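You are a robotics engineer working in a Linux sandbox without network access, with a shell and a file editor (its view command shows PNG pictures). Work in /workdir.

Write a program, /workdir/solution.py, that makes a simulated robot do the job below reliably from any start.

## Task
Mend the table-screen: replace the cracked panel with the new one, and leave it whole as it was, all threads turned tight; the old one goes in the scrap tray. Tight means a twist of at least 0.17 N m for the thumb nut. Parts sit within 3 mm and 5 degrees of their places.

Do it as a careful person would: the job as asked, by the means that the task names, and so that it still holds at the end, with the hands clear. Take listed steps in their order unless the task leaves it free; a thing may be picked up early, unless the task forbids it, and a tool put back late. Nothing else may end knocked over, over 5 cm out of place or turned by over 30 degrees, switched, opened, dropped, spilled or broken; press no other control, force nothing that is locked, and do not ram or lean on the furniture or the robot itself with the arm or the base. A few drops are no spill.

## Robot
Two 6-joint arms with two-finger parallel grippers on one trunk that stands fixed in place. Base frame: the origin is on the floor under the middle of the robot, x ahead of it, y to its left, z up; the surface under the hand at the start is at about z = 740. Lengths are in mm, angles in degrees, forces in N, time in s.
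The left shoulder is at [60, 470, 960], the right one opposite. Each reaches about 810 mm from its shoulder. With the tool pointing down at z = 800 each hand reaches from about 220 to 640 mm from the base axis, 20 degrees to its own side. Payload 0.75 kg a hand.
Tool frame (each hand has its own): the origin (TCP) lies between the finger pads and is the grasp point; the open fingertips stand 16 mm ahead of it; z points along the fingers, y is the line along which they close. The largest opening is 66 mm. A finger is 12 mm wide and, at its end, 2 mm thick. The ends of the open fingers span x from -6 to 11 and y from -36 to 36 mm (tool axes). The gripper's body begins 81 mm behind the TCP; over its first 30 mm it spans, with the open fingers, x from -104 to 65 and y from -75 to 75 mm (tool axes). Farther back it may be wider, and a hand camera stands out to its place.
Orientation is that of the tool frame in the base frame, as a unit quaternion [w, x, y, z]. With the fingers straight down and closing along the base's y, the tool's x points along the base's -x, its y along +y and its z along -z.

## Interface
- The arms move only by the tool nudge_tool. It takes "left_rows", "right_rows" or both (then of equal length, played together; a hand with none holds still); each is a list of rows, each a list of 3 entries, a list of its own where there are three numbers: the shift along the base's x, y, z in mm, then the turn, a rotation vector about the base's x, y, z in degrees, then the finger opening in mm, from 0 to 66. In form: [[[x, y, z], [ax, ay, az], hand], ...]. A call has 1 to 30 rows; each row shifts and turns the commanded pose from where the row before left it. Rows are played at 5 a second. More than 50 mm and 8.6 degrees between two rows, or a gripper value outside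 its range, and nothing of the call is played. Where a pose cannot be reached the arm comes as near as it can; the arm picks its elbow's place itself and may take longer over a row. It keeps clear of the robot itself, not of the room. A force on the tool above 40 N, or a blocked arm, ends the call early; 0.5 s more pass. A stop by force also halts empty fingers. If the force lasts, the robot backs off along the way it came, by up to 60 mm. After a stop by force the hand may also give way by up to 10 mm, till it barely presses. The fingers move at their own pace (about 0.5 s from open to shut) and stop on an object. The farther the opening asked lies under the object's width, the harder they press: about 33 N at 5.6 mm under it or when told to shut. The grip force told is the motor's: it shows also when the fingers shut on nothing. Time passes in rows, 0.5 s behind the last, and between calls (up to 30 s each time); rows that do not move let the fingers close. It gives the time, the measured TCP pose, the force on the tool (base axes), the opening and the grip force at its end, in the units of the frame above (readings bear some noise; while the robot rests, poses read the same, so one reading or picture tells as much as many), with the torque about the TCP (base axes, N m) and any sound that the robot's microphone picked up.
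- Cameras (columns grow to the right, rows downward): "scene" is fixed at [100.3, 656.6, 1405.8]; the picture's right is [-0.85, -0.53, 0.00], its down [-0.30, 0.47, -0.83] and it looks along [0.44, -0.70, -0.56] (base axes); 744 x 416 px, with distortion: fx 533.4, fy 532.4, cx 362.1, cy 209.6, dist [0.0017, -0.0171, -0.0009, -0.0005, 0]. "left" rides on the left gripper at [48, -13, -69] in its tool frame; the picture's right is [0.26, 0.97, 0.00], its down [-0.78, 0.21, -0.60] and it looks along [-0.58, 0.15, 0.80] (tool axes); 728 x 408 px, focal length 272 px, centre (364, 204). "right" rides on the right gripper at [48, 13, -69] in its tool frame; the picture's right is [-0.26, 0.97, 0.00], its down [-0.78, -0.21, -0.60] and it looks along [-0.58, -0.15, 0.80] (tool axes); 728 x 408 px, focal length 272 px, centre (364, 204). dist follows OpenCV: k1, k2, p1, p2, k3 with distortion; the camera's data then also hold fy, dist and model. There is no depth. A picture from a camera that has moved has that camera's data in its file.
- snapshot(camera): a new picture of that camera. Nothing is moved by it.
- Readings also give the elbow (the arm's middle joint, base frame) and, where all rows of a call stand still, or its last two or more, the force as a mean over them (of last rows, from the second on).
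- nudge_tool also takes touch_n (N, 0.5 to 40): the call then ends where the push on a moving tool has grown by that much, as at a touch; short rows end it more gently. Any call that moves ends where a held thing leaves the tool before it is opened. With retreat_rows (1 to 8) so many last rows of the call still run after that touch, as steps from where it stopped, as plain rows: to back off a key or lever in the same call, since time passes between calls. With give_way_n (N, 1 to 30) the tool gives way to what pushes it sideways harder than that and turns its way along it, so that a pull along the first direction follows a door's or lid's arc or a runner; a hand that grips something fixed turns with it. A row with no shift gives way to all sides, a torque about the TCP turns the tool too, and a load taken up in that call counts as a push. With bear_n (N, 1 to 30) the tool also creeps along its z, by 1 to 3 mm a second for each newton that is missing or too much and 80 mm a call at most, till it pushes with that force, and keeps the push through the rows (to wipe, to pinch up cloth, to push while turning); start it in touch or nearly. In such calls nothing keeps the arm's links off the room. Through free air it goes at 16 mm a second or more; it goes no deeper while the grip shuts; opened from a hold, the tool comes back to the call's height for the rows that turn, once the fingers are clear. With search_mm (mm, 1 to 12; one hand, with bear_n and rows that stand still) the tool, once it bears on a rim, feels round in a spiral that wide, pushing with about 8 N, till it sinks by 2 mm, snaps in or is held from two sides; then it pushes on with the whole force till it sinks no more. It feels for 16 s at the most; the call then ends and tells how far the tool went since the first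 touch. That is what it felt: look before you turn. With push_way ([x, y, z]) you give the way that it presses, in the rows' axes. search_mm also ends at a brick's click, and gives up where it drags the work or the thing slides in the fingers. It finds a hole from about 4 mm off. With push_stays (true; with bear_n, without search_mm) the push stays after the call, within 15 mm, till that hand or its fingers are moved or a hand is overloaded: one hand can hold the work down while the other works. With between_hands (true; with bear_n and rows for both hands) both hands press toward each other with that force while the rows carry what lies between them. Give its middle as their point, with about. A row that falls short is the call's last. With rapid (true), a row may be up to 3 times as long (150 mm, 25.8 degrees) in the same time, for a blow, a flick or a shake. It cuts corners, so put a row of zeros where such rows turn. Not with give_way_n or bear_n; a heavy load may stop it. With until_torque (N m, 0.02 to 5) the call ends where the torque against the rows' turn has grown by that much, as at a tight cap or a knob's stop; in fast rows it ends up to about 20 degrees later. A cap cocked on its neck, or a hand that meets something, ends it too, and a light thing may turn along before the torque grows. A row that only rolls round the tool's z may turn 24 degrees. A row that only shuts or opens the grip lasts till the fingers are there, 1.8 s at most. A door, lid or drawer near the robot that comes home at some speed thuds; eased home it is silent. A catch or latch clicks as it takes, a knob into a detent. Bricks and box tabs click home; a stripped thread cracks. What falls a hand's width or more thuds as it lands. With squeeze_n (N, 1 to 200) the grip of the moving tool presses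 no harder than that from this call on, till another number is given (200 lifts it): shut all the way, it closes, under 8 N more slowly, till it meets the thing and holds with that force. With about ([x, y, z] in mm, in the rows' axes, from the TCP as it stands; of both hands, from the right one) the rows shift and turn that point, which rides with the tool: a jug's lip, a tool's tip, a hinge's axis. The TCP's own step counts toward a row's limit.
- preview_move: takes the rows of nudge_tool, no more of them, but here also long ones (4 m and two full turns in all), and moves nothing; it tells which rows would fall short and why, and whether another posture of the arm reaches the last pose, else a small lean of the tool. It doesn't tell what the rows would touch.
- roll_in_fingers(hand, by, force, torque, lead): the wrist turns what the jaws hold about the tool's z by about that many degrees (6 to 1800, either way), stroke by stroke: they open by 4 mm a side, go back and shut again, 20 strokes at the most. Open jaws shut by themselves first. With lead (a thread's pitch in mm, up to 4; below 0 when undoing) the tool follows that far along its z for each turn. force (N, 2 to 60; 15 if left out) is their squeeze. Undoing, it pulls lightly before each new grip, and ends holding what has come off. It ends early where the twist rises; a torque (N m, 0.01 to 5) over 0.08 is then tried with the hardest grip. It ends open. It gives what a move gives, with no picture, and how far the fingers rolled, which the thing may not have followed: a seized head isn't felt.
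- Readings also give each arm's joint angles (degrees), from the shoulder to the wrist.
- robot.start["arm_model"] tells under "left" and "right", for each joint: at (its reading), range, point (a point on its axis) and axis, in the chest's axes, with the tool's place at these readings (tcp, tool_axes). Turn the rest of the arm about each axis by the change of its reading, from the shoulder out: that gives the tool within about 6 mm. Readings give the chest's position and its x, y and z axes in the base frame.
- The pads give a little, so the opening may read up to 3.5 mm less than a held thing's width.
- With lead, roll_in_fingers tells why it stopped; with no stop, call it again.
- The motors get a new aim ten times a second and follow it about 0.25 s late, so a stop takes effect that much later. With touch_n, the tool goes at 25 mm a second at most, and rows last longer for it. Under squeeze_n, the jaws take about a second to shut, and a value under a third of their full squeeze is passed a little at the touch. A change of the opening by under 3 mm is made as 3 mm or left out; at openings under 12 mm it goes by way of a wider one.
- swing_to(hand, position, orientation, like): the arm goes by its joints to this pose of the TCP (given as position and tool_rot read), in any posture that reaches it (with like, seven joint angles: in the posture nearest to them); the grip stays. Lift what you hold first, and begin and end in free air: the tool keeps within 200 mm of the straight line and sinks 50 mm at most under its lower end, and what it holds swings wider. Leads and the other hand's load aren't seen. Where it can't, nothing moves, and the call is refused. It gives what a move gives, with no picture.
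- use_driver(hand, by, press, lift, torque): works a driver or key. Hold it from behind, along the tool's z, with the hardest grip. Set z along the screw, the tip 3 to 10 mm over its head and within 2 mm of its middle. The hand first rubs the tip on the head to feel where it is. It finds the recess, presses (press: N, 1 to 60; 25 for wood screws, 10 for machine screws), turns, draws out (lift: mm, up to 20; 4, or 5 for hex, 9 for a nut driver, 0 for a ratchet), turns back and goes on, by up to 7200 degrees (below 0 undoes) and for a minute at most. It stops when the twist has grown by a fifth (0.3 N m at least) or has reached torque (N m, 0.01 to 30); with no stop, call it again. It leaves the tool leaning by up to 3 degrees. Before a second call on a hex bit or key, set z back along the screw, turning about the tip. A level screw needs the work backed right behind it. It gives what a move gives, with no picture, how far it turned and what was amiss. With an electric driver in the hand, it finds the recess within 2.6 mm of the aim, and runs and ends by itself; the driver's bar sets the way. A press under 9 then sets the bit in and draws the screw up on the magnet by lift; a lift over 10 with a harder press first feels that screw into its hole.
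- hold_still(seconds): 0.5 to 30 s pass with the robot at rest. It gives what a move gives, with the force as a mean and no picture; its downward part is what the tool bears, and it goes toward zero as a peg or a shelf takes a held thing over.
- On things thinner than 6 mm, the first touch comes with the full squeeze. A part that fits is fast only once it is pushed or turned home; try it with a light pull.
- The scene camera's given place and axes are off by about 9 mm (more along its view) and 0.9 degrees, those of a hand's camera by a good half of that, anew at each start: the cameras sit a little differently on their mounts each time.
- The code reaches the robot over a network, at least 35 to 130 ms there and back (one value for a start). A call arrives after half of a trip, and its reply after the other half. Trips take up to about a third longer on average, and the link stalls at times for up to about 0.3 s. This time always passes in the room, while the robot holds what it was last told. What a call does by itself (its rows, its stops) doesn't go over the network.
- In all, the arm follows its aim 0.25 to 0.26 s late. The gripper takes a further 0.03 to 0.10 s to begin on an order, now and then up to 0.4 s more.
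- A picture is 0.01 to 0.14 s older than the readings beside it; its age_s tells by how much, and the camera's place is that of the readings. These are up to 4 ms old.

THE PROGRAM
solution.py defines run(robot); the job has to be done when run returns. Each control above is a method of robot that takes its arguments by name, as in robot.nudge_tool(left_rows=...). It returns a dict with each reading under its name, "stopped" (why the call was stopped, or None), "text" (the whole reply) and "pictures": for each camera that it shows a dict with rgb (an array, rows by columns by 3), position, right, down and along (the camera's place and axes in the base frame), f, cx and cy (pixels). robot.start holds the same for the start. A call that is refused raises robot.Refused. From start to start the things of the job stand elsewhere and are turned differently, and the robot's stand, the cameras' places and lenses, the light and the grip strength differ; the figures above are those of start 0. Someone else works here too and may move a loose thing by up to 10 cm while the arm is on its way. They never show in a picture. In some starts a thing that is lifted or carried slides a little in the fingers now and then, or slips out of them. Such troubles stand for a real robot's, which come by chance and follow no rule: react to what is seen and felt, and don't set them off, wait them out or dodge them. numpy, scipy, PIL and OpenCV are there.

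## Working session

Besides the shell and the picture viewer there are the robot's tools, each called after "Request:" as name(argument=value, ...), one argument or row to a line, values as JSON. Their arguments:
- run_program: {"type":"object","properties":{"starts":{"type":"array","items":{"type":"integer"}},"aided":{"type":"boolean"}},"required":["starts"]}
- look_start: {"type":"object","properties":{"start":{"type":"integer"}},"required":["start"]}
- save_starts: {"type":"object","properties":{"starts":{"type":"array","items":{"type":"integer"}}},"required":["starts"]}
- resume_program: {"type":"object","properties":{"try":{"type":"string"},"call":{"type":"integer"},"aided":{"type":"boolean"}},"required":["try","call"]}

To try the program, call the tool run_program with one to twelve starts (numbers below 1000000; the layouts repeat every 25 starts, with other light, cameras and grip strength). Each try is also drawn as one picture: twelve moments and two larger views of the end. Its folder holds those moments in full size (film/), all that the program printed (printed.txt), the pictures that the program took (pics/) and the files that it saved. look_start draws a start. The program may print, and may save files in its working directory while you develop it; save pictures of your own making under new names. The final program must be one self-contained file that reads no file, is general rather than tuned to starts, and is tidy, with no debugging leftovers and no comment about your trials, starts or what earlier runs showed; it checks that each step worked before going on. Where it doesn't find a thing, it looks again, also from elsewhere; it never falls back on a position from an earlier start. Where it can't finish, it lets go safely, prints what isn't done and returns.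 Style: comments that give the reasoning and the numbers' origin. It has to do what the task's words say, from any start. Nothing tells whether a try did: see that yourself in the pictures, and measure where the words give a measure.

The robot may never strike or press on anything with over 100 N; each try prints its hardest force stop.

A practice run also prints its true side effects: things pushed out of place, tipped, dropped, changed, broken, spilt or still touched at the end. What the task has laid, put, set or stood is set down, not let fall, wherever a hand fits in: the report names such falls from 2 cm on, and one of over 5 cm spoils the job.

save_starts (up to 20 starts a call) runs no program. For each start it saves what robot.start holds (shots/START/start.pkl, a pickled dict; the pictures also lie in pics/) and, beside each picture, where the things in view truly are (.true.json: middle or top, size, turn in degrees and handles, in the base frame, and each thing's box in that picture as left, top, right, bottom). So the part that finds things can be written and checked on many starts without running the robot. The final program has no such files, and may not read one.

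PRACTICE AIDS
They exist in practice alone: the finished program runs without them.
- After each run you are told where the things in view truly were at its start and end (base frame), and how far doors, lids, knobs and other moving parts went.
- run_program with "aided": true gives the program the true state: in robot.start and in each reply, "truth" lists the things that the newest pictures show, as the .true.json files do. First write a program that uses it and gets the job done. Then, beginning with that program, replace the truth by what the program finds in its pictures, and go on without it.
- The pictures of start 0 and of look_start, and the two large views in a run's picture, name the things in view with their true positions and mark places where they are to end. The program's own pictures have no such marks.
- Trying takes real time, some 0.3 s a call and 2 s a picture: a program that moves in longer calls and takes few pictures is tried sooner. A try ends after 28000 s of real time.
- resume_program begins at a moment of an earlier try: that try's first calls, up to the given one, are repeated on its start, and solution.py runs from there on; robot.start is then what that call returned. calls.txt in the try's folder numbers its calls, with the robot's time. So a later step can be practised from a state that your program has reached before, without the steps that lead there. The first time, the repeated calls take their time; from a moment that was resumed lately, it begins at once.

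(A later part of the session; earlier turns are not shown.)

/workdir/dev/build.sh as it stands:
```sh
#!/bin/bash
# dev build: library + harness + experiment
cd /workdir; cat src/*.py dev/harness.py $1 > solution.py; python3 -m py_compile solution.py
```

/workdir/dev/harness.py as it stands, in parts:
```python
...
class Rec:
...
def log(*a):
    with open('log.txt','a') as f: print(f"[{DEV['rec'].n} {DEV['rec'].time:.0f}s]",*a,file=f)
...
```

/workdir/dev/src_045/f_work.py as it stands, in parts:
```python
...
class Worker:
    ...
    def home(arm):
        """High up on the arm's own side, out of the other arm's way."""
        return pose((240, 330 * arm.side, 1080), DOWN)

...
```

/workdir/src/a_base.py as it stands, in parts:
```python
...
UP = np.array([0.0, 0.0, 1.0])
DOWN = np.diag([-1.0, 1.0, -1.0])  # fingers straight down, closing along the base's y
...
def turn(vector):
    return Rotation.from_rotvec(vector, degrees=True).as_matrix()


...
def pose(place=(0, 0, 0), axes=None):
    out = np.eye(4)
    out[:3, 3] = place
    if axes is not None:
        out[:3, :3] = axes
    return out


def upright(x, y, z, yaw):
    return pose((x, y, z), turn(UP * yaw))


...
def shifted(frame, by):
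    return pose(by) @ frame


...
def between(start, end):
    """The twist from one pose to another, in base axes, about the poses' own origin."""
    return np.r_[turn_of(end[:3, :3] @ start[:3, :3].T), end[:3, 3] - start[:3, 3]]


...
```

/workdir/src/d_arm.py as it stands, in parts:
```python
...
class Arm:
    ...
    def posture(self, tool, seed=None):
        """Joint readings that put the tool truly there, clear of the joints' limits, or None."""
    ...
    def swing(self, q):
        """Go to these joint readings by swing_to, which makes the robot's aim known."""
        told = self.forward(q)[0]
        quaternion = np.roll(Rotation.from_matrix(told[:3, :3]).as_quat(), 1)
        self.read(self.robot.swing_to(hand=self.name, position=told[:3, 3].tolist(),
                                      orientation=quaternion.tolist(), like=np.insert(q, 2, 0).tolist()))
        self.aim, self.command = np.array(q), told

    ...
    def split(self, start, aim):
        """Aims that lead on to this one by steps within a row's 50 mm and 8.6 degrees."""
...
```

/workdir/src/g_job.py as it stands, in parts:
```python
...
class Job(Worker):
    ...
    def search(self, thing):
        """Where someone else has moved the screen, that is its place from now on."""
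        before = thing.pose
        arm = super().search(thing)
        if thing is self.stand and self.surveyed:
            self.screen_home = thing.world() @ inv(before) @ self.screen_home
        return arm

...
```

Request:
run_program(
  starts=[300,301,302,303,305,306,308,311,313,314,317,320],
)

```text
start 300: the program ran to its end; ended at 1166 s after 569 calls; force stops 0; side effects: none; picture: runs/050_start300/film.png
truly, at the start (base frame, mm): new panel middle [382.0, 222.0, 807.0], turned -23.0 degrees; crest rail middle [440.0, 45.0, 894.0], turned -90.0 degrees; thumb nut middle [440.0, 133.0, 899.0], turned -90.0 degrees; thumb nut middle [440.0, -43.0, 899.0], turned -90.0 degrees; cracked panel middle [440.0, 45.0, 819.0], turned -90.0 degrees; scrap tray top [397.0, -201.0, 744.0], turned -91.0 degrees; slotted holder middle [382.0, 222.0, 755.0], turned -23.0 degrees; table screen stand middle [440.0, 45.0, 822.0], turned -90.0 degrees; table screen leaflet middle [614.0, 115.0, 873.0], turned -90.0 degrees; scrap tray middle [397.0, -201.0, 755.0], turned -91.0 degrees
truly, at the end (base frame, mm): new panel middle [431.0, 30.0, 819.0], turned -92.0 degrees; crest rail middle [430.0, 30.0, 894.0], turned 88.0 degrees; thumb nut middle [433.0, 118.0, 899.0], turned 147.0 degrees; thumb nut middle [427.0, -57.0, 899.0], turned 155.0 degrees; cracked panel middle [396.0, -180.0, 747.0], turned 0.0 degrees; scrap tray top [397.0, -201.0, 744.0], turned -91.0 degrees; slotted holder middle [382.0, 222.0, 755.0], turned -22.0 degrees; scrap tray middle [397.0, -201.0, 755.0], turned -91.0 degrees; red t-shirt middle [383.0, 550.0, 770.0], its own corners (two of the hem, then the upper outer ends) [[306.0, 571.0, 742.0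], [372.0, 521.0, 745.0], [371.0, 464.0, 741.0], [328.0, 639.0, 741.0]], the middle of its top edge [482.0, 525.0, 749.0], 18% lying open
The screen is mended.

start 301: the program ran to its end; ended at 1319 s after 648 calls; force stops 0; side effects: none; picture: runs/050_start301/film.png
truly, at the start (base frame, mm): new panel middle [454.0, 308.0, 807.0], turned 10.0 degrees; crest rail middle [490.0, 95.0, 894.0], turned -90.0 degrees; thumb nut middle [490.0, 183.0, 899.0], turned -90.0 degrees; thumb nut middle [490.0, 7.0, 899.0], turned -90.0 degrees; cracked panel middle [490.0, 95.0, 819.0], turned -90.0 degrees; scrap tray top [421.0, -149.0, 744.0], turned -90.0 degrees; scrap tray middle [421.0, -149.0, 755.0], turned -90.0 degrees; table screen stand middle [490.0, 95.0, 822.0], turned -90.0 degrees; slotted holder middle [454.0, 308.0, 755.0], turned 10.0 degrees
truly, at the end (base frame, mm): new panel middle [496.0, 90.0, 819.0], turned -90.0 degrees; crest rail middle [496.0, 91.0, 894.0], turned -90.0 degrees; thumb nut middle [496.0, 179.0, 899.0], turned -94.0 degrees; thumb nut middle [496.0, 3.0, 899.0], turned 129.0 degrees; cracked panel middle [420.0, -127.0, 747.0], turned 0.0 degrees; scrap tray top [421.0, -149.0, 744.0], turned -90.0 degrees; slotted holder middle [454.0, 308.0, 755.0], turned 10.0 degrees; scrap tray middle [421.0, -149.0, 755.0], turned -90.0 degrees
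The screen is mended.

start 302: the program ran to its end; ended at 1303 s after 607 calls; force stops 0; side effects: none; picture: runs/050_start302/film.png
truly, at the start (base frame, mm): new panel middle [340.0, 305.0, 807.0], turned 34.0 degrees; crest rail middle [440.0, 95.0, 894.0], turned -90.0 degrees; thumb nut middle [440.0, 183.0, 899.0], turned -90.0 degrees; thumb nut middle [440.0, 7.0, 899.0], turned -90.0 degrees; cracked panel middle [440.0, 95.0, 819.0], turned -90.0 degrees; scrap tray top [432.0, -148.0, 744.0], turned -89.0 degrees; slotted holder middle [340.0, 305.0, 755.0], turned 34.0 degrees; scrap tray middle [432.0, -148.0, 755.0], turned -89.0 degrees; table screen leaflet middle [637.0, 219.0, 873.0], turned -84.0 degrees; table screen stand middle [440.0, 95.0, 822.0], turned -90.0 degrees; red t-shirt middle [383.0, 600.0, 770.0], its own corners (two of the hem, then the upper outer ends) [[306.0, 621.0, 742.0], [372.0, 571.0, 745.0], [371.0, 514.0, 741.0], [328.0, 689.0, 741.0]], the middle of its top edge [481.0, 575.0, 749.0], 18% lying open
truly, at the end (base frame, mm): new panel middle [443.0, 98.0, 819.0], turned -90.0 degrees; crest rail middle [443.0, 98.0, 894.0], turned -90.0 degrees; thumb nut middle [443.0, 186.0, 899.0], turned 147.0 degrees; thumb nut middle [443.0, 10.0, 899.0], turned 172.0 degrees; cracked panel middle [429.0, -136.0, 747.0], turned 0.0 degrees; scrap tray top [430.0, -159.0, 744.0], turned -90.0 degrees; slotted holder middle [340.0, 305.0, 755.0], turned 34.0 degrees; scrap tray middle [430.0, -159.0, 755.0], turned -90.0 degrees; red t-shirt middle [383.0, 600.0, 770.0], its own corners (two of the hem, then the upper outer ends) [[306.0, 621.0, 742.0], [372.0, 571.0, 745.0], [371.0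, 514.0, 741.0], [328.0, 689.0, 741.0]], the middle of its top edge [481.0, 575.0, 749.0], 18% lying open; table screen stand middle [443.0, 98.0, 822.0], turned -90.0 degrees
Trouble: the screen isn't seen where it should be
The screen is mended.

start 303: the program ran to its end; ended at 1313 s after 641 calls; force stops 0; side effects: none; picture: runs/050_start303/film.png
truly, at the start (base frame, mm): new panel middle [341.0, 151.0, 807.0], turned 12.0 degrees; crest rail middle [440.0, -55.0, 894.0], turned -90.0 degrees; thumb nut middle [440.0, 33.0, 899.0], turned -90.0 degrees; thumb nut middle [440.0, -143.0, 899.0], turned -90.0 degrees; cracked panel middle [440.0, -55.0, 819.0], turned -90.0 degrees; scrap tray top [369.0, -302.0, 744.0], turned -91.0 degrees; slotted holder middle [341.0, 151.0, 755.0], turned 12.0 degrees; table screen stand middle [440.0, -55.0, 822.0], turned -90.0 degrees; scrap tray middle [369.0, -302.0, 755.0], turned -91.0 degrees; table screen leaflet middle [614.0, 15.0, 873.0], turned -90.0 degrees
truly, at the end (base frame, mm): new panel middle [440.0, -57.0, 819.0], turned -89.0 degrees; crest rail middle [440.0, -57.0, 894.0], turned -89.0 degrees; thumb nut middle [438.0, 31.0, 899.0], turned 166.0 degrees; thumb nut middle [441.0, -145.0, 899.0], turned -35.0 degrees; cracked panel middle [369.0, -324.0, 747.0], turned -1.0 degrees; scrap tray top [369.0, -302.0, 744.0], turned -91.0 degrees; red t-shirt middle [383.0, 450.0, 770.0], its own corners (two of the hem, then the upper outer ends) [[306.0, 471.0, 742.0], [372.0, 421.0, 745.0], [371.0, 364.0, 741.0], [328.0, 539.0, 741.0]], the middle of its top edge [482.0, 425.0, 749.0], 18% lying open; scrap tray middle [369.0, -302.0, 755.0], turned -91.0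 degrees; slotted holder middle [340.0, 153.0, 755.0], turned 12.0 degrees
Trouble: the left arm was stopped in row 5 (left hand): the held thing left the tool; the commanded pose is now the measured one
The screen is mended.

start 305: the program ran to its end; ended at 1128 s after 478 calls; force stops 0; side effects: none; picture: runs/050_start305/film.png
truly, at the start (base frame, mm): new panel middle [380.0, 229.0, 807.0], turned -7.0 degrees; crest rail middle [440.0, 45.0, 894.0], turned -90.0 degrees; thumb nut middle [440.0, 133.0, 899.0], turned -90.0 degrees; thumb nut middle [440.0, -43.0, 899.0], turned -90.0 degrees; cracked panel middle [440.0, 45.0, 819.0], turned -90.0 degrees; scrap tray top [401.0, -197.0, 744.0], turned -92.0 degrees; slotted holder middle [380.0, 229.0, 755.0], turned -7.0 degrees; scrap tray middle [401.0, -197.0, 755.0], turned -92.0 degrees; table screen leaflet middle [606.0, 168.0, 873.0], turned -90.0 degrees; table screen stand middle [440.0, 45.0, 822.0], turned -90.0 degrees; red t-shirt middle [383.0, 550.0, 770.0], its own corners (two of the hem, then the upper outer ends) [[306.0, 571.0, 742.0], [372.0, 521.0, 745.0], [371.0, 464.0, 741.0], [328.0, 639.0, 741.0]], the middle of its top edge [482.0, 525.0, 749.0], 18% lying open
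truly, at the end (base frame, mm): new panel middle [432.0, 31.0, 819.0], turned -91.0 degrees; crest rail middle [239.0, -71.0, 754.0], turned 94.0 degrees; thumb nut middle [326.0, 113.0, 747.0], turned 129.0 degrees; thumb nut middle [327.0, -46.0, 747.0], turned 46.0 degrees; cracked panel middle [403.0, -174.0, 747.0], turned -2.0 degrees; scrap tray top [401.0, -197.0, 744.0], turned -92.0 degrees; slotted holder middle [380.0, 229.0, 755.0], turned -7.0 degrees; red t-shirt middle [383.0, 550.0, 770.0], its own corners (two of the hem, then the upper outer ends) [[306.0, 571.0, 742.0], [372.0, 521.0, 745.0], [371.0, 464.0, 741.0], [328.0, 639.0, 741.0]], the middle of its top edge [482.0, 525.0, 749.0], 18% lying open; scrap tray middle [401.0, -197.0, 755.0], turned -92.0 degrees
Trouble: the rail isn't seen where it should be
Trouble: the fingers shut to 10.9 mm on the rail
Trouble: the right arm fell short
Trouble: the right arm fell short
Trouble: the right arm fell short
Trouble: the fingers shut to 10.9 mm on the rail
Trouble: the fingers shut to 10.9 mm on the rail
Trouble: no grip on the rail is within reach
Trouble: no grip on the rail is within reach
Trouble: no grip on the rail is within reach
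Trouble: no grip on the rail is within reach
Trouble: no grip on the rail is within reach
Not done: the rail isn't on the screen; the left thumb nut isn't tightened; the right thumb nut isn't tightened

start 306: the program ran to its end; ended at 1227 s after 612 calls; force stops 0; side effects: none; picture: runs/050_start306/film.png
truly, at the start (base frame, mm): new panel middle [428.0, 142.0, 807.0], turned -9.0 degrees; crest rail middle [440.0, -55.0, 894.0], turned -90.0 degrees; thumb nut middle [440.0, 33.0, 899.0], turned -90.0 degrees; thumb nut middle [440.0, -143.0, 899.0], turned -90.0 degrees; cracked panel middle [440.0, -55.0, 819.0], turned -90.0 degrees; scrap tray top [366.0, -268.0, 744.0], turned -91.0 degrees; scrap tray middle [366.0, -268.0, 755.0], turned -91.0 degrees; slotted holder middle [428.0, 142.0, 755.0], turned -9.0 degrees; table screen stand middle [440.0, -55.0, 822.0], turned -90.0 degrees; table screen leaflet middle [637.0, 35.0, 873.0], turned -94.0 degrees; red t-shirt middle [383.0, 450.0, 770.0], its own corners (two of the hem, then the upper outer ends) [[306.0, 471.0, 742.0], [372.0, 421.0, 745.0], [371.0, 364.0, 741.0], [328.0, 539.0, 741.0]], the middle of its top edge [481.0, 425.0, 749.0], 18% lying open
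truly, at the end (base frame, mm): new panel middle [435.0, -54.0, 819.0], turned -89.0 degrees; crest rail middle [435.0, -53.0, 894.0], turned -88.0 degrees; thumb nut middle [433.0, 35.0, 899.0], turned 141.0 degrees; thumb nut middle [437.0, -141.0, 899.0], turned 147.0 degrees; cracked panel middle [367.0, -246.0, 747.0], turned -1.0 degrees; scrap tray top [366.0, -268.0, 744.0], turned -91.0 degrees; red t-shirt middle [383.0, 450.0, 770.0], its own corners (two of the hem, then the upper outer ends) [[306.0, 471.0, 742.0], [372.0, 421.0, 745.0], [371.0, 364.0, 741.0], [328.0, 539.0, 741.0]], the middle of its top edge [481.0, 425.0, 749.0], 18% lying open; scrap tray middle [366.0, -268.0, 755.0], turned -91.0 degrees; slotted holder middle [428.0, 142.0, 755.0], turned -9.0 degrees
The screen is mended.

start 308: the program ran to its end; ended at 1305 s after 672 calls; force stops 0; side effects: none; picture: runs/050_start308/film.png
truly, at the start (base frame, mm): new panel middle [377.0, 276.0, 807.0], turned 4.0 degrees; crest rail middle [440.0, 95.0, 894.0], turned -90.0 degrees; thumb nut middle [440.0, 183.0, 899.0], turned -90.0 degrees; thumb nut middle [440.0, 7.0, 899.0], turned -90.0 degrees; cracked panel middle [440.0, 95.0, 819.0], turned -90.0 degrees; scrap tray top [426.0, -142.0, 744.0], turned -93.0 degrees; scrap tray middle [426.0, -142.0, 755.0], turned -93.0 degrees; table screen stand middle [440.0, 95.0, 822.0], turned -90.0 degrees; slotted holder middle [377.0, 276.0, 755.0], turned 4.0 degrees; table screen leaflet middle [614.0, 193.0, 873.0], turned -93.0 degrees
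truly, at the end (base frame, mm): new panel middle [436.0, 95.0, 819.0], turned -89.0 degrees; crest rail middle [436.0, 96.0, 894.0], turned 91.0 degrees; thumb nut middle [434.0, 183.0, 899.0], turned 45.0 degrees; cracked panel middle [427.0, -119.0, 747.0], turned -4.0 degrees; slotted holder middle [377.0, 276.0, 755.0], turned 4.0 degrees; scrap tray middle [426.0, -142.0, 755.0], turned -93.0 degrees; table screen stand middle [436.0, 95.0, 822.0], turned -89.0 degrees; red t-shirt middle [383.0, 600.0, 770.0], its own corners (two of the hem, then the upper outer ends) [[306.0, 621.0, 742.0], [372.0, 571.0, 745.0], [371.0, 514.0, 741.0], [328.0, 689.0, 741.0]], the middle of its top edge [481.0, 575.0, 749.0], 18% lying open
Trouble: the rail isn't seen where it should be
The screen is mended.

start 311: the program ran to its end; ended at 1327 s after 608 calls; force stops 0; side effects: none; picture: runs/050_start311/film.png
truly, at the start (base frame, mm): new panel middle [393.0, 316.0, 807.0], turned 5.0 degrees; crest rail middle [440.0, 145.0, 894.0], turned -90.0 degrees; thumb nut middle [440.0, 233.0, 899.0], turned -90.0 degrees; thumb nut middle [440.0, 57.0, 899.0], turned -90.0 degrees; cracked panel middle [440.0, 145.0, 819.0], turned -90.0 degrees; scrap tray top [391.0, -90.0, 744.0], turned -96.0 degrees; slotted holder middle [393.0, 316.0, 755.0], turned 5.0 degrees; table screen stand middle [440.0, 145.0, 822.0], turned -90.0 degrees; scrap tray middle [391.0, -90.0, 755.0], turned -96.0 degrees; table screen leaflet middle [612.0, 237.0, 873.0], turned -87.0 degrees
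truly, at the end (base frame, mm): new panel middle [445.0, 143.0, 819.0], turned -90.0 degrees; crest rail middle [445.0, 141.0, 894.0], turned -90.0 degrees; thumb nut middle [445.0, 230.0, 899.0], turned -139.0 degrees; thumb nut middle [445.0, 54.0, 899.0], turned 149.0 degrees; cracked panel middle [402.0, -69.0, 747.0], turned 174.0 degrees; scrap tray top [391.0, -90.0, 744.0], turned -96.0 degrees; slotted holder middle [393.0, 316.0, 755.0], turned 5.0 degrees; table screen stand middle [445.0, 142.0, 822.0], turned -90.0 degrees; scrap tray middle [391.0, -90.0, 755.0], turned -96.0 degrees
Trouble: the screen isn't seen where it should be
The screen is mended.

start 313: the program ran to its end; ended at 1193 s after 584 calls; force stops 0; side effects: none; picture: runs/050_start313/film.png
truly, at the start (base frame, mm): new panel middle [353.0, 156.0, 807.0], turned -16.0 degrees; crest rail middle [440.0, -55.0, 894.0], turned -90.0 degrees; thumb nut middle [440.0, 33.0, 899.0], turned -90.0 degrees; thumb nut middle [440.0, -143.0, 899.0], turned -90.0 degrees; cracked panel middle [440.0, -55.0, 819.0], turned -90.0 degrees; scrap tray top [417.0, -283.0, 744.0], turned -82.0 degrees; slotted holder middle [353.0, 156.0, 755.0], turned -16.0 degrees; table screen stand middle [440.0, -55.0, 822.0], turned -90.0 degrees; table screen leaflet middle [612.0, 88.0, 873.0], turned -87.0 degrees; scrap tray middle [417.0, -283.0, 755.0], turned -82.0 degrees; red t-shirt middle [383.0, 450.0, 770.0], its own corners (two of the hem, then the upper outer ends) [[306.0, 471.0, 742.0], [372.0, 421.0, 745.0], [371.0, 364.0, 741.0], [328.0, 539.0, 741.0]], the middle of its top edge [482.0, 425.0, 749.0], 18% lying open
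truly, at the end (base frame, mm): new panel middle [436.0, -56.0, 819.0], turned -90.0 degrees; crest rail middle [435.0, -55.0, 894.0], turned 90.0 degrees; thumb nut middle [435.0, 33.0, 899.0], turned 127.0 degrees; thumb nut middle [436.0, -143.0, 899.0], turned 145.0 degrees; cracked panel middle [416.0, -257.0, 747.0], turned 8.0 degrees; scrap tray top [418.0, -279.0, 744.0], turned -83.0 degrees; red t-shirt middle [383.0, 450.0, 770.0], its own corners (two of the hem, then the upper outer ends) [[306.0, 471.0, 742.0], [372.0, 421.0, 745.0], [371.0, 364.0, 741.0], [328.0, 539.0, 741.0]], the middle of its top edge [482.0, 425.0, 749.0], 18% lying open; scrap tray middle [418.0, -279.0, 755.0], turned -83.0 degrees; slotted holder middle [353.0, 156.0, 755.0], turned -16.0 degrees
The screen is mended.

start 314: the program ran to its end; ended at 1211 s after 616 calls; force stops 0; side effects: none; picture: runs/050_start314/film.png
truly, at the start (base frame, mm): new panel middle [378.0, 265.0, 807.0], turned -12.0 degrees; crest rail middle [440.0, 95.0, 894.0], turned -90.0 degrees; thumb nut middle [440.0, 183.0, 899.0], turned -90.0 degrees; thumb nut middle [440.0, 7.0, 899.0], turned -90.0 degrees; cracked panel middle [440.0, 95.0, 819.0], turned -90.0 degrees; scrap tray top [404.0, -144.0, 744.0], turned -88.0 degrees; scrap tray middle [404.0, -144.0, 755.0], turned -88.0 degrees; table screen stand middle [440.0, 95.0, 822.0], turned -90.0 degrees; slotted holder middle [378.0, 265.0, 755.0], turned -12.0 degrees; table screen leaflet middle [621.0, 193.0, 873.0], turned -84.0 degrees
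truly, at the end (base frame, mm): new panel middle [443.0, 98.0, 819.0], turned -91.0 degrees; crest rail middle [443.0, 98.0, 894.0], turned -90.0 degrees; thumb nut middle [443.0, 185.0, 899.0], turned 142.0 degrees; thumb nut middle [442.0, 9.0, 899.0], turned 62.0 degrees; cracked panel middle [403.0, -129.0, 747.0], turned 1.0 degrees; scrap tray top [403.0, -152.0, 744.0], turned -89.0 degrees; slotted holder middle [378.0, 265.0, 755.0], turned -12.0 degrees; scrap tray middle [403.0, -152.0, 755.0], turned -89.0 degrees; red t-shirt middle [383.0, 600.0, 770.0], its own corners (two of the hem, then the upper outer ends) [[306.0, 621.0, 742.0], [372.0, 571.0, 745.0], [371.0, 514.0, 741.0], [328.0, 689.0, 741.0]], the middle of its top edge [481.0, 575.0, 749.0], 18% lying open; table screen stand middle [442.0, 97.0, 822.0], turned -90.0 degrees
Trouble: the left thumb nut isn't seen where it should be
The screen is mended.

start 317: the program ran to its end; ended at 1622 s after 634 calls; force stops 0; side effects: screen stand was pushed out of place; picture: runs/050_start317/film.png
truly, at the start (base frame, mm): new panel middle [414.0, 284.0, 807.0], turned 26.0 degrees; crest rail middle [490.0, 95.0, 894.0], turned -90.0 degrees; thumb nut middle [490.0, 183.0, 899.0], turned -90.0 degrees; thumb nut middle [490.0, 7.0, 899.0], turned -90.0 degrees; cracked panel middle [490.0, 95.0, 819.0], turned -90.0 degrees; scrap tray top [452.0, -145.0, 744.0], turned -92.0 degrees; scrap tray middle [452.0, -145.0, 755.0], turned -92.0 degrees; slotted holder middle [414.0, 284.0, 755.0], turned 26.0 degrees; table screen stand middle [490.0, 95.0, 822.0], turned -90.0 degrees; table screen leaflet middle [680.0, 224.0, 873.0], turned -85.0 degrees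; red t-shirt middle [433.0, 600.0, 770.0], its own corners (two of the hem, then the upper outer ends) [[356.0, 621.0, 742.0], [422.0, 571.0, 745.0], [421.0, 514.0, 741.0], [378.0, 689.0, 741.0]], the middle of its top edge [532.0, 575.0, 749.0], 18% lying open
truly, at the end (base frame, mm): new panel middle [412.0, 48.0, 819.0], turned -91.0 degrees; crest rail middle [527.0, 94.0, 752.0], turned -113.0 degrees; thumb nut middle [302.0, 131.0, 747.0], turned 134.0 degrees; thumb nut middle [307.0, -37.0, 747.0], turned 43.0 degrees; cracked panel middle [452.0, -124.0, 747.0], turned -1.0 degrees; scrap tray top [452.0, -147.0, 744.0], turned -91.0 degrees; slotted holder middle [414.0, 284.0, 755.0], turned 26.0 degrees; scrap tray middle [452.0, -147.0, 755.0], turned -91.0 degrees
Trouble: the left arm was stopped in row 9 (left hand): the held thing left the tool; the commanded pose is now the measured one
Trouble: the rail is nowhere to be seen
Trouble: no grip on the rail is within reach
Trouble: no grip on the rail is within reach
Trouble: no grip on the rail is within reach
Trouble: the rail is nowhere to be seen
Trouble: no grip on the rail is within reach
Trouble: no grip on the rail is within reach
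Trouble: the rail is nowhere to be seen
Trouble: no grip on the rail is within reach
Trouble: the rail is nowhere to be seen
Trouble: the rail is nowhere to be seen
Not done: the rail isn't on the screen; the screen isn't at its place; the left thumb nut isn't tightened; the right thumb nut isn't tightened

start 320: the program ran to its end; ended at 1151 s after 569 calls; force stops 0; side effects: none; picture: runs/050_start320/film.png
truly, at the start (base frame, mm): new panel middle [429.0, 172.0, 807.0], turned 15.0 degrees; crest rail middle [440.0, -5.0, 894.0], turned -90.0 degrees; thumb nut middle [440.0, 83.0, 899.0], turned -90.0 degrees; thumb nut middle [440.0, -93.0, 899.0], turned -90.0 degrees; cracked panel middle [440.0, -5.0, 819.0], turned -90.0 degrees; scrap tray top [437.0, -230.0, 744.0], turned -88.0 degrees; table screen stand middle [440.0, -5.0, 822.0], turned -90.0 degrees; scrap tray middle [437.0, -230.0, 755.0], turned -88.0 degrees; slotted holder middle [429.0, 172.0, 755.0], turned 15.0 degrees; table screen leaflet middle [634.0, 106.0, 873.0], turned -93.0 degrees; red t-shirt middle [383.0, 500.0, 770.0], its own corners (two of the hem, then the upper outer ends) [[306.0, 521.0, 742.0], [372.0, 471.0, 745.0], [371.0, 414.0, 741.0], [328.0, 589.0, 741.0]], the middle of its top edge [482.0, 475.0, 749.0], 18% lying open
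truly, at the end (base frame, mm): new panel middle [443.0, -7.0, 819.0], turned -89.0 degrees; crest rail middle [443.0, -6.0, 894.0], turned 91.0 degrees; thumb nut middle [440.0, 81.0, 899.0], turned 141.0 degrees; thumb nut middle [444.0, -95.0, 899.0], turned 53.0 degrees; cracked panel middle [438.0, -207.0, 747.0], turned 2.0 degrees; scrap tray top [437.0, -229.0, 744.0], turned -88.0 degrees; red t-shirt middle [383.0, 500.0, 770.0], its own corners (two of the hem, then the upper outer ends) [[306.0, 521.0, 742.0], [372.0, 471.0, 745.0], [371.0, 414.0, 741.0], [328.0, 589.0, 741.0]], the middle of its top edge [482.0, 475.0, 749.0], 18% lying open; scrap tray middle [437.0, -229.0, 755.0], turned -88.0 degrees; slotted holder middle [429.0, 172.0, 755.0], turned 15.0 degrees
The screen is mended.
```

```bash
cd /workdir; ls runs/050_start305/pics | grep png | tr '\n' ' '; echo; ls runs/050_start317/pics | grep png | tr '\n' ' '; ls runs/050_start305 runs/050_start305/film
```

```text
000_left.png 000_right.png 000_scene.png 003_left.png 005_left.png 010_right.png 012_right.png 016_left.png 019_left.png 022_left.png 025_left.png 029_right.png 032_right.png 035_right.png 039_left.png 043_right.png 048_right.png 053_right.png 059_right.png 063_left.png 067_left.png 073_left.png 078_left.png 084_left.png 092_left.png 100_left.png 106_left.png 113_left.png 119_left.png 124_left.png 136_left.png 141_right.png 144_right.png 152_right.png 158_right.png 164_right.png 172_right.png 179_right.png 187_right.png 193_right.png 199_right.png 208_right.png 218_right.png 222_left.png 226_left.png 232_left.png 245_left.png 249_right.png 251_right.png 254_right.png 263_right.png 275_right.png 278_left.png 282_left.png 291_right.png 294_right.png 297_right.png 300_right.png 306_right.png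 309_right.png 311_right.png 314_right.png 318_right.png 321_left.png 324_left.png 325_left.png 332_left.png 334_left.png 336_left.png 338_left.png 342_right.png 355_left.png 358_right.png 360_right.png 362_right.png 374_left.png 377_right.png 379_right.png 381_right.png 386_right.png 395_left.png 398_right.png 400_right.png 402_right.png 407_right.png 416_left.png 419_right.png 421_right.png 423_right.png 428_right.png 440_left.png 443_right.png 445_right.png 447_right.png 452_right.png 464_left.png 467_right.png 469_right.png 471_right.png 479_left.png 482_right.png 484_right.png 486_right.png 493_left.png 496_right.png 498_right.png 501_right.png 508_left.png 511_right.png 513_right.png 515_right.png 522_left.png 526_right.png 528_right.png 530_right.png 
000_left.png 000_right.png 000_scene.png 003_left.png 005_left.png 010_right.png 012_right.png 016_left.png 019_left.png 022_left.png 025_left.png 029_right.png 032_right.png 036_left.png 040_right.png 046_right.png 051_right.png 054_right.png 055_right.png 061_right.png 065_left.png 069_left.png 074_left.png 080_left.png 086_left.png 094_left.png 100_left.png 109_left.png 117_left.png 123_left.png 129_left.png 141_left.png 146_right.png 149_right.png 155_right.png 159_right.png 165_right.png 170_right.png 177_right.png 185_right.png 190_right.png 198_right.png 205_right.png 215_right.png 220_left.png 223_left.png 227_left.png 236_left.png 238_left.png 240_left.png 243_left.png 245_left.png 248_right.png 250_right.png 252_right.png 255_right.png 258_right.png 266_right.png 269_left.png 272_right.png 284_right.png 286_right.png 290_left.png 293_left.png 302_right.png 304_right.png 307_right.png 310_right.png 316_right.png 319_right.png 322_right.png 324_right.png 328_right.png 331_left.png 333_left.png 335_left.png 338_left.png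 340_left.png 342_left.png 344_left.png 346_left.png 348_left.png 350_left.png 353_left.png 355_left.png 358_right.png 361_left.png 364_right.png 366_right.png 369_right.png 376_left.png 378_left.png 380_left.png 382_left.png 384_left.png 386_left.png 389_left.png 391_left.png 397_left.png 399_left.png 401_left.png 403_left.png 405_left.png 407_left.png 410_left.png 412_left.png 414_left.png 416_left.png 422_left.png 424_left.png 426_left.png 428_left.png 431_left.png 433_left.png 435_left.png 437_left.png 439_left.png 441_left.png 447_left.png 449_left.png 451_left.png 454_left.png 456_left.png 458_left.png 460_left.png 462_left.png 464_left.png 466_left.png 468_left.png 470_left.png 473_left.png 476_right.png 478_right.png 481_left.png 483_left.png 486_right.png 488_right.png 492_left.png 498_left.png 500_left.png 502_left.png 504_left.png 506_left.png 508_left.png 510_left.png 512_left.png 519_left.png 521_left.png 523_left.png 525_left.png 527_left.png 529_left.png 531_left.png 533_left.png 535_left.png 537_left.png 544_left.png 546_left.png 548_left.png 550_left.png 552_left.png 554_left.png 556_left.png 558_left.png 560_left.png 562_left.png 564_left.png 566_left.png 569_left.png 572_right.png 575_left.png 578_right.png 580_right.png 582_right.png 589_left.png 591_left.png 593_left.png 595_left.png 598_left.png 600_left.png 602_left.png 604_left.png 610_left.png 612_left.png 614_left.png 616_left.png 618_left.png 620_left.png 622_left.png 625_left.png 627_left.png 629_left.png 631_left.png 633_left.png 635_left.png 638_right.png 641_left.png 644_right.png 646_right.png 648_right.png 656_left.png 658_left.png 660_left.png 662_left.png 664_left.png 666_left.png 668_left.png 670_left.png 672_left.png 674_left.png 676_left.png 678_left.png 680_left.png 684_right.png 687_left.png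 690_right.png 692_right.png runs/050_start305:
calls.txt
film
film.png
pics
printed.txt
solution.py

runs/050_start305/film:
00_0s.png
01_53s.png
02_90s.png
03_137s.png
04_191s.png
05_279s.png
06_350s.png
07_486s.png
08_674s.png
09_889s.png
10_997s.png
11_1128s.png
```

View /workdir/runs/050_start305/film.png

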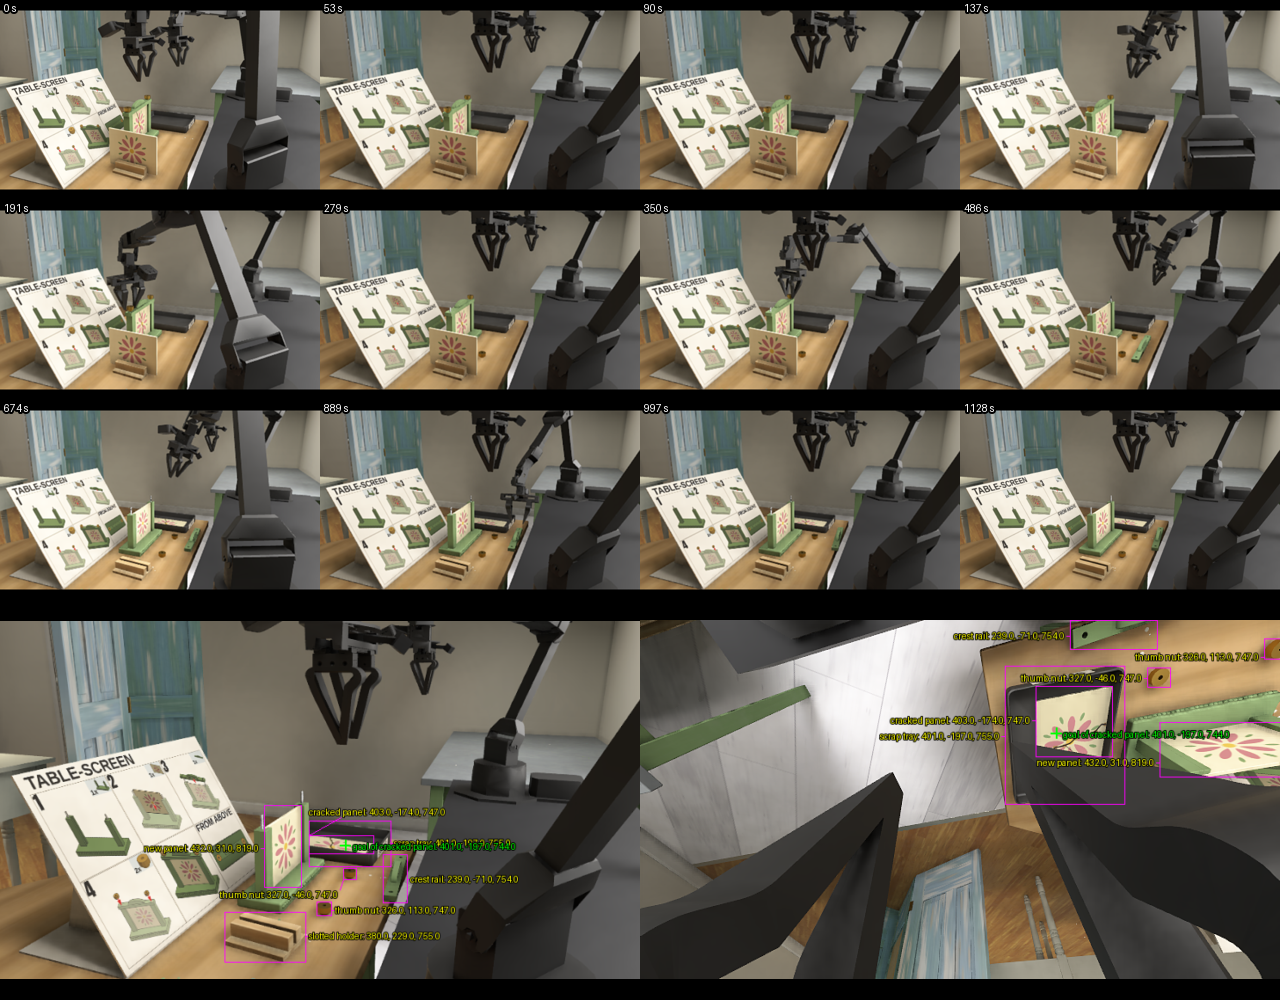

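```bash
cd /workdir; cat > /tmp/m.py <<'E'
import cv2,numpy as np,sys
d=sys.argv[1]; import glob
ims=[]
for n in sys.argv[2:]:
    f=glob.glob(f'{d}/pics/{int(n):03d}_*.png')[0]; im=cv2.imread(f); cv2.putText(im,f.split('/')[-1],(4,400),0,.6,(0,255,255),1); ims.append(im)
if len(ims)%2: ims.append(ims[0]*0)
cv2.imwrite('/tmp/g.png',np.vstack([np.hstack(ims[i:i+2]) for i in range(0,len(ims),2)]))
E
cp /tmp/m.py dev/pics.py; python3 dev/pics.py runs/050_start317 223 227 236 240 248 331 335 355
```

```text
(no output)
```

View /tmp/g.png

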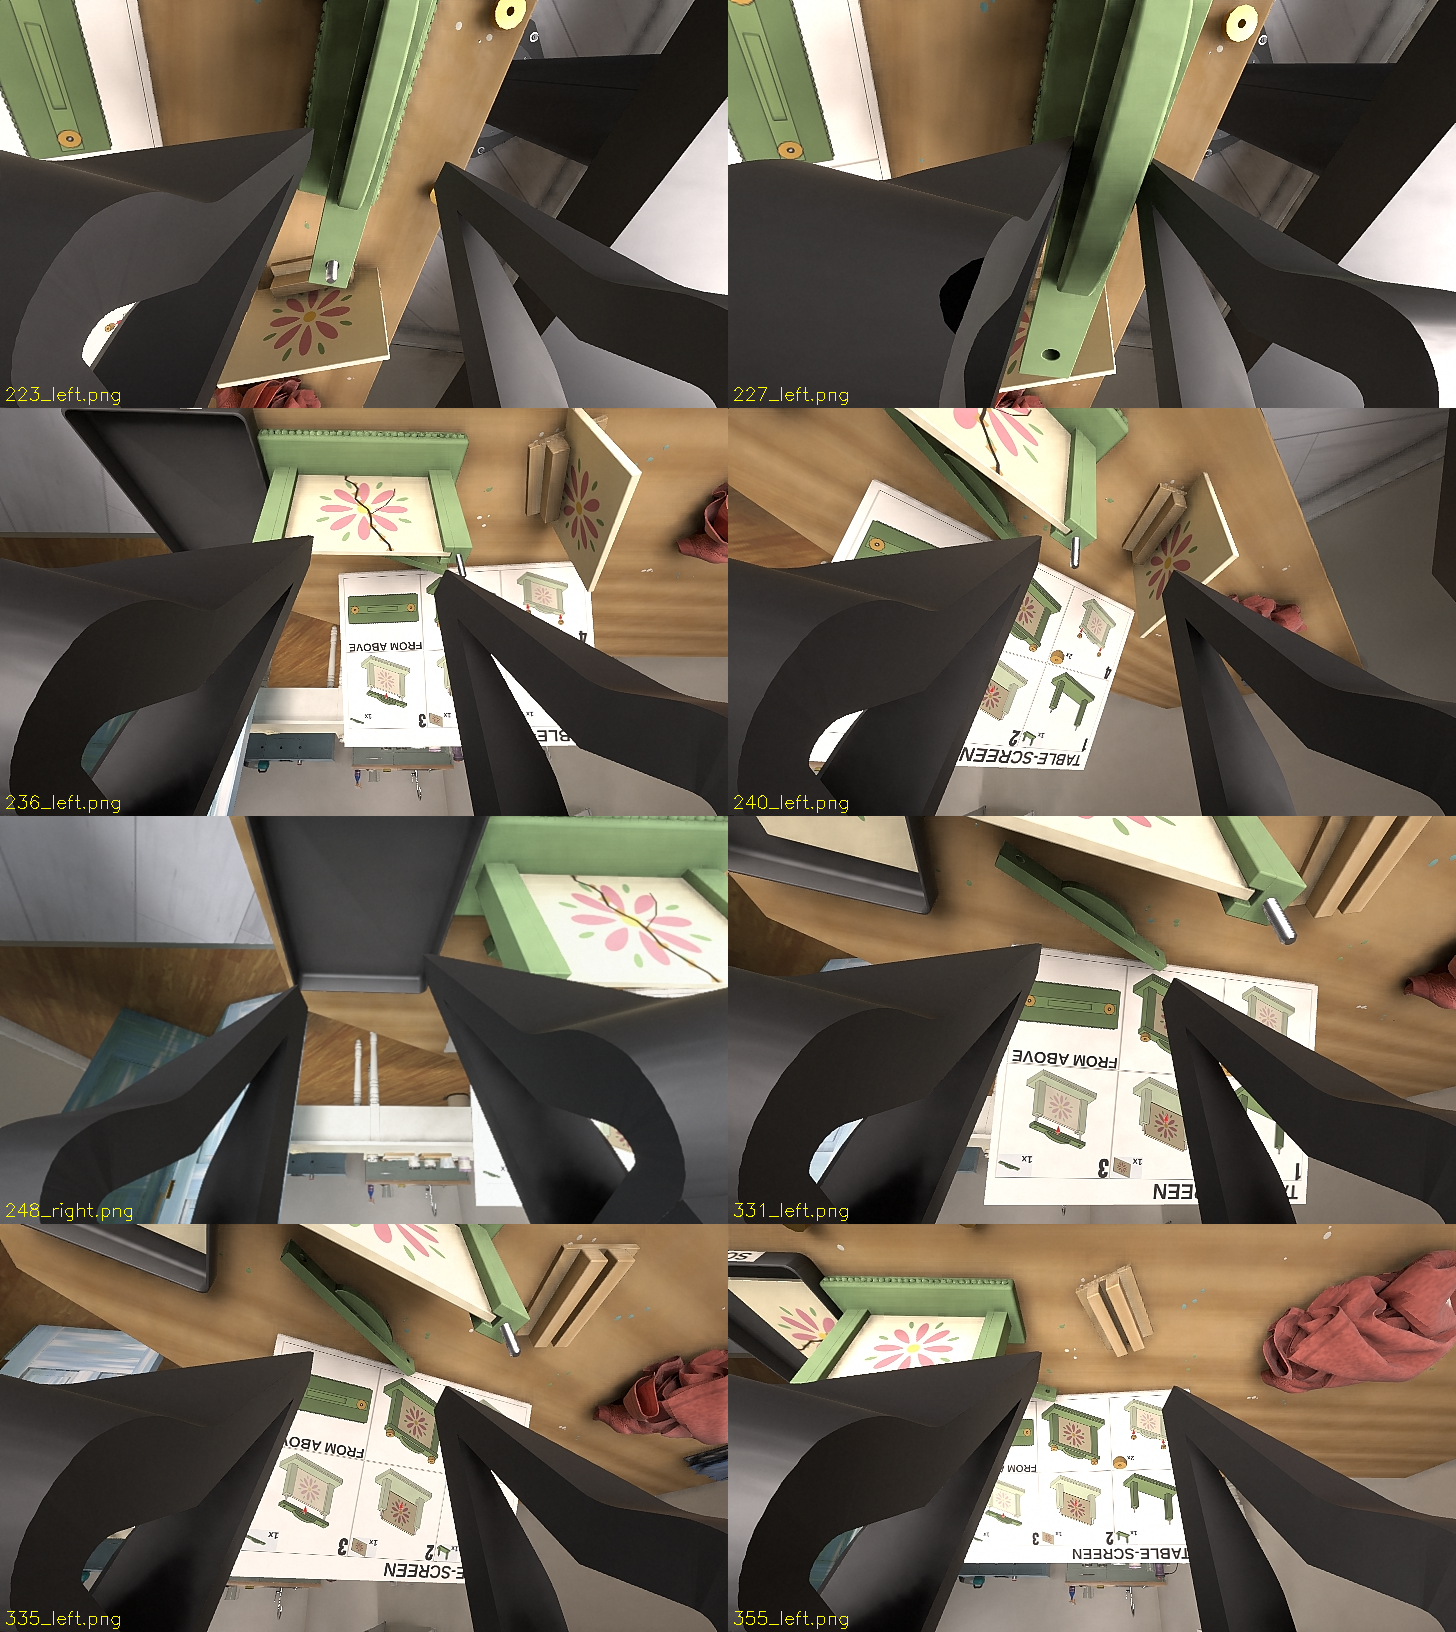

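```bash
cd /workdir; cat > dev/e8.py <<'E'
def exp(robot):
    DEV['rec']=Rec(robot); robot=DEV['rec']
    job=Job(robot); out=[]
    arm=job.arms[1]; arm.swing(arm.posture(pose((330,-100,950),DOWN)))
    def prev(tools):
        rows=[]; cur=arm.command
        for t in tools:
            s=between(cur,t); rows.append([s[3:].round(1).tolist(),s[:3].round(2).tolist(),44]); cur=t
        return robot.preview_move(right_rows=rows)
    for yaw in (90,-90,0,180):
        base=upright(0,0,0,yaw)@pose(axes=DOWN)
        r=prev([shifted(base,(300,-70,900)),shifted(base,(300,-70,759))]+[shifted(base,(x,-70,759)) for x in range(295,190,-5)])
        log(yaw,{k:v for k,v in r.items() if k not in('text','pictures','truth')}); log(r['text'])
E
dev/build.sh dev/e8.py
```

```text
(no output)
```

Request:
run_program(
  starts=[5],
  aided=true,
)

```text
start 5: the program ran to its end; ended at 2 s after 5 calls; force stops 0; side effects: none; picture: runs/051_start5/film.png
truly, at the start (base frame, mm): new panel middle [380.0, 229.0, 807.0], turned -7.0 degrees; crest rail middle [440.0, 45.0, 894.0], turned -90.0 degrees; thumb nut middle [440.0, 133.0, 899.0], turned -90.0 degrees; thumb nut middle [440.0, -43.0, 899.0], turned -90.0 degrees; cracked panel middle [440.0, 45.0, 819.0], turned -90.0 degrees; scrap tray top [401.0, -197.0, 744.0], turned -92.0 degrees; slotted holder middle [380.0, 229.0, 755.0], turned -7.0 degrees; scrap tray middle [401.0, -197.0, 755.0], turned -92.0 degrees; table screen stand middle [440.0, 45.0, 822.0], turned -90.0 degrees; table screen leaflet middle [606.0, 168.0, 873.0], turned -90.0 degrees
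truly, at the end (base frame, mm): new panel middle [380.0, 229.0, 807.0], turned -7.0 degrees; crest rail middle [440.0, 45.0, 894.0], turned -90.0 degrees; thumb nut middle [440.0, 133.0, 899.0], turned -90.0 degrees; thumb nut middle [440.0, -43.0, 899.0], turned -90.0 degrees; cracked panel middle [440.0, 45.0, 819.0], turned -90.0 degrees; scrap tray top [401.0, -197.0, 744.0], turned -92.0 degrees; scrap tray middle [401.0, -197.0, 755.0], turned -92.0 degrees; table screen stand middle [440.0, 45.0, 822.0], turned -90.0 degrees; slotted holder middle [380.0, 229.0, 755.0], turned -7.0 degrees; table screen leaflet middle [606.0, 168.0, 873.0], turned -90.0 degrees
```

```bash
cd /workdir; cat $(ls -d runs/* | tail -1)/log.txt | cut -c1-1500
```

```text
[2 1s] 90 {'stopped': None, 'right hand would fall short': "row 12, 13, 14, 15, 16, 17, 18, 19, 20, 21, 22, 23 (row 12: the arm would meet the robot's body; short by 3.0 mm and 0.0 degrees; no clear posture reaches the last pose from here)"}
[2 1s] right hand would fall short: row 12, 13, 14, 15, 16, 17, 18, 19, 20, 21, 22, 23 (row 12: the arm would meet the robot's body; short by 3.0 mm and 0.0 degrees; no clear posture reaches the last pose from here)
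[3 1s] -90 {'stopped': None, 'right hand would fall short': "row 12, 13, 14, 15, 16, 17, 18, 19, 20, 21, 22, 23 (row 12: the arm would meet the robot's body; short by 4.0 mm and 0.0 degrees; no clear posture reaches the last pose from here)"}
[3 1s] right hand would fall short: row 12, 13, 14, 15, 16, 17, 18, 19, 20, 21, 22, 23 (row 12: the arm would meet the robot's body; short by 4.0 mm and 0.0 degrees; no clear posture reaches the last pose from here)
[4 1s] 0 {'stopped': None, 'right hand would fall short': "row 16, 17, 18, 19, 20, 21, 22, 23 (row 16: the arm would meet the robot's body; short by 7.0 mm and 0.0 degrees; no clear posture reaches the last pose from here; it does with the tool turned by [0.0, 15.0, 0.0] degrees about the base axes)"}
[4 1s] right hand would fall short: row 16, 17, 18, 19, 20, 21, 22, 23 (row 16: the arm would meet the robot's body; short by 7.0 mm and 0.0 degrees; no clear posture reaches the last pose from here; it does with the tool turned by [0.0, 15.0, 0.0] degrees about the base axes)
[5 1s] 180 {'stopped': None, 'right hand would fall short': "row 22, 23 (row 22: the arm would meet the robot's body; short by 5.0 mm and 0.0 degrees; no clear posture reaches the last pose from here; it does with the tool turned by [0.0, 15.0, 0.0] degrees about the base axes)"}
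[5 1s] right hand would fall short: row 22, 23 (row 22: the arm would meet the robot's body; short by 5.0 mm and 0.0 degrees; no clear posture reaches the last pose from here; it does with the tool turned by [0.0, 15.0, 0.0] degrees about the base axes)
```

```bash
cd /workdir; cat > dev/e8.py <<'E'
import re
def exp(robot):
    DEV['rec']=Rec(robot); robot=DEV['rec']
    job=Job(robot); out=[]
    for arm in job.arms: arm.swing(arm.posture(job.home(arm)))
    for arm in job.arms[::-1]:
      arm.swing(arm.posture(pose((330,100*arm.side,980),DOWN)))
      def prev(tools,o):
        rows=[]; cur=arm.command
        for t in tools:
            s=between(cur,t); rows.append([s[3:].round(1).tolist(),s[:3].round(2).tolist(),o]); cur=t
        return robot.preview_move(**{arm.name+'_rows':rows})
      cases=[(70,z,yaw,0,0,44) for z in(759,780,800,820,850,880) for yaw in(0,45,90,135,180,-90)] if arm.side<0 else []
      cases+=[(y,759,yaw,0,0,44) for y in(-30,70,200,300,400) for yaw in(0,90,-90)]
      cases+=[(70,759,yaw,t,0,44) for t in(-15,8,15,25) for yaw in(0,90,-90)]
      cases+=[(70,759,yaw,0,l,44) for l in(15,30) for yaw in(90,-90)]+[(70,759,90,0,0,o) for o in(10,66)]
      for y,z,yaw,t,l,o in cases:
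        base=pose(axes=turn([l*arm.side,0,0])@turn([0,t,0])@turn(UP*yaw)@DOWN); xs=list(range(300,135,-6))
        r=prev([shifted(base,(300,y*arm.side,900))]+[shifted(base,(x,y*arm.side,z)) for x in xs],o)
        m=re.search(r'row (\d+): (.*?); short by ([\d.]+) mm',r['text'])
        lim=xs[int(m[1])-2]+float(m[3]) if m else None
        log(arm.name,y,z,yaw,t,l,o,lim,m[2][:40] if m else ''); out.append((arm.side,y*arm.side,z,base,o,lim,m[2] if m else ''))
      arm.swing(arm.posture(job.home(arm)))
    pickle.dump(out,open('lim.pkl','wb'))
E
dev/build.sh dev/e8.py
```

```text
(no output)
```

Request:
run_program(
  starts=[5],
  aided=true,
)

```text
start 5: the program ran to its end; ended at 26 s after 108 calls; force stops 0; side effects: none; picture: runs/052_start5/film.png
truly, at the start (base frame, mm): new panel middle [380.0, 229.0, 807.0], turned -7.0 degrees; crest rail middle [440.0, 45.0, 894.0], turned -90.0 degrees; thumb nut middle [440.0, 133.0, 899.0], turned -90.0 degrees; thumb nut middle [440.0, -43.0, 899.0], turned -90.0 degrees; cracked panel middle [440.0, 45.0, 819.0], turned -90.0 degrees; scrap tray top [401.0, -197.0, 744.0], turned -92.0 degrees; slotted holder middle [380.0, 229.0, 755.0], turned -7.0 degrees; scrap tray middle [401.0, -197.0, 755.0], turned -92.0 degrees; table screen stand middle [440.0, 45.0, 822.0], turned -90.0 degrees; table screen leaflet middle [606.0, 168.0, 873.0], turned -90.0 degrees
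truly, at the end (base frame, mm): new panel middle [380.0, 229.0, 807.0], turned -7.0 degrees; crest rail middle [440.0, 45.0, 894.0], turned -90.0 degrees; thumb nut middle [440.0, 133.0, 899.0], turned -90.0 degrees; thumb nut middle [440.0, -43.0, 899.0], turned -90.0 degrees; cracked panel middle [440.0, 45.0, 819.0], turned -90.0 degrees; scrap tray top [401.0, -197.0, 744.0], turned -92.0 degrees; slotted holder middle [380.0, 229.0, 755.0], turned -7.0 degrees; scrap tray middle [401.0, -197.0, 755.0], turned -92.0 degrees; red t-shirt middle [383.0, 550.0, 770.0], its own corners (two of the hem, then the upper outer ends) [[306.0, 571.0, 742.0], [372.0, 521.0, 745.0], [371.0, 464.0, 741.0], [328.0, 639.0, 741.0]], the middle of its top edge [482.0, 525.0, 749.0], 18% lying open
```

```bash
cd /workdir; cat $(ls -d runs/* | tail -1)/log.txt | cut -d' ' -f3- | sed "s/the arm would meet the robot's body/B/" | paste - - - | column -t -s$'\t'
```

```text
bash: column: command not found
```

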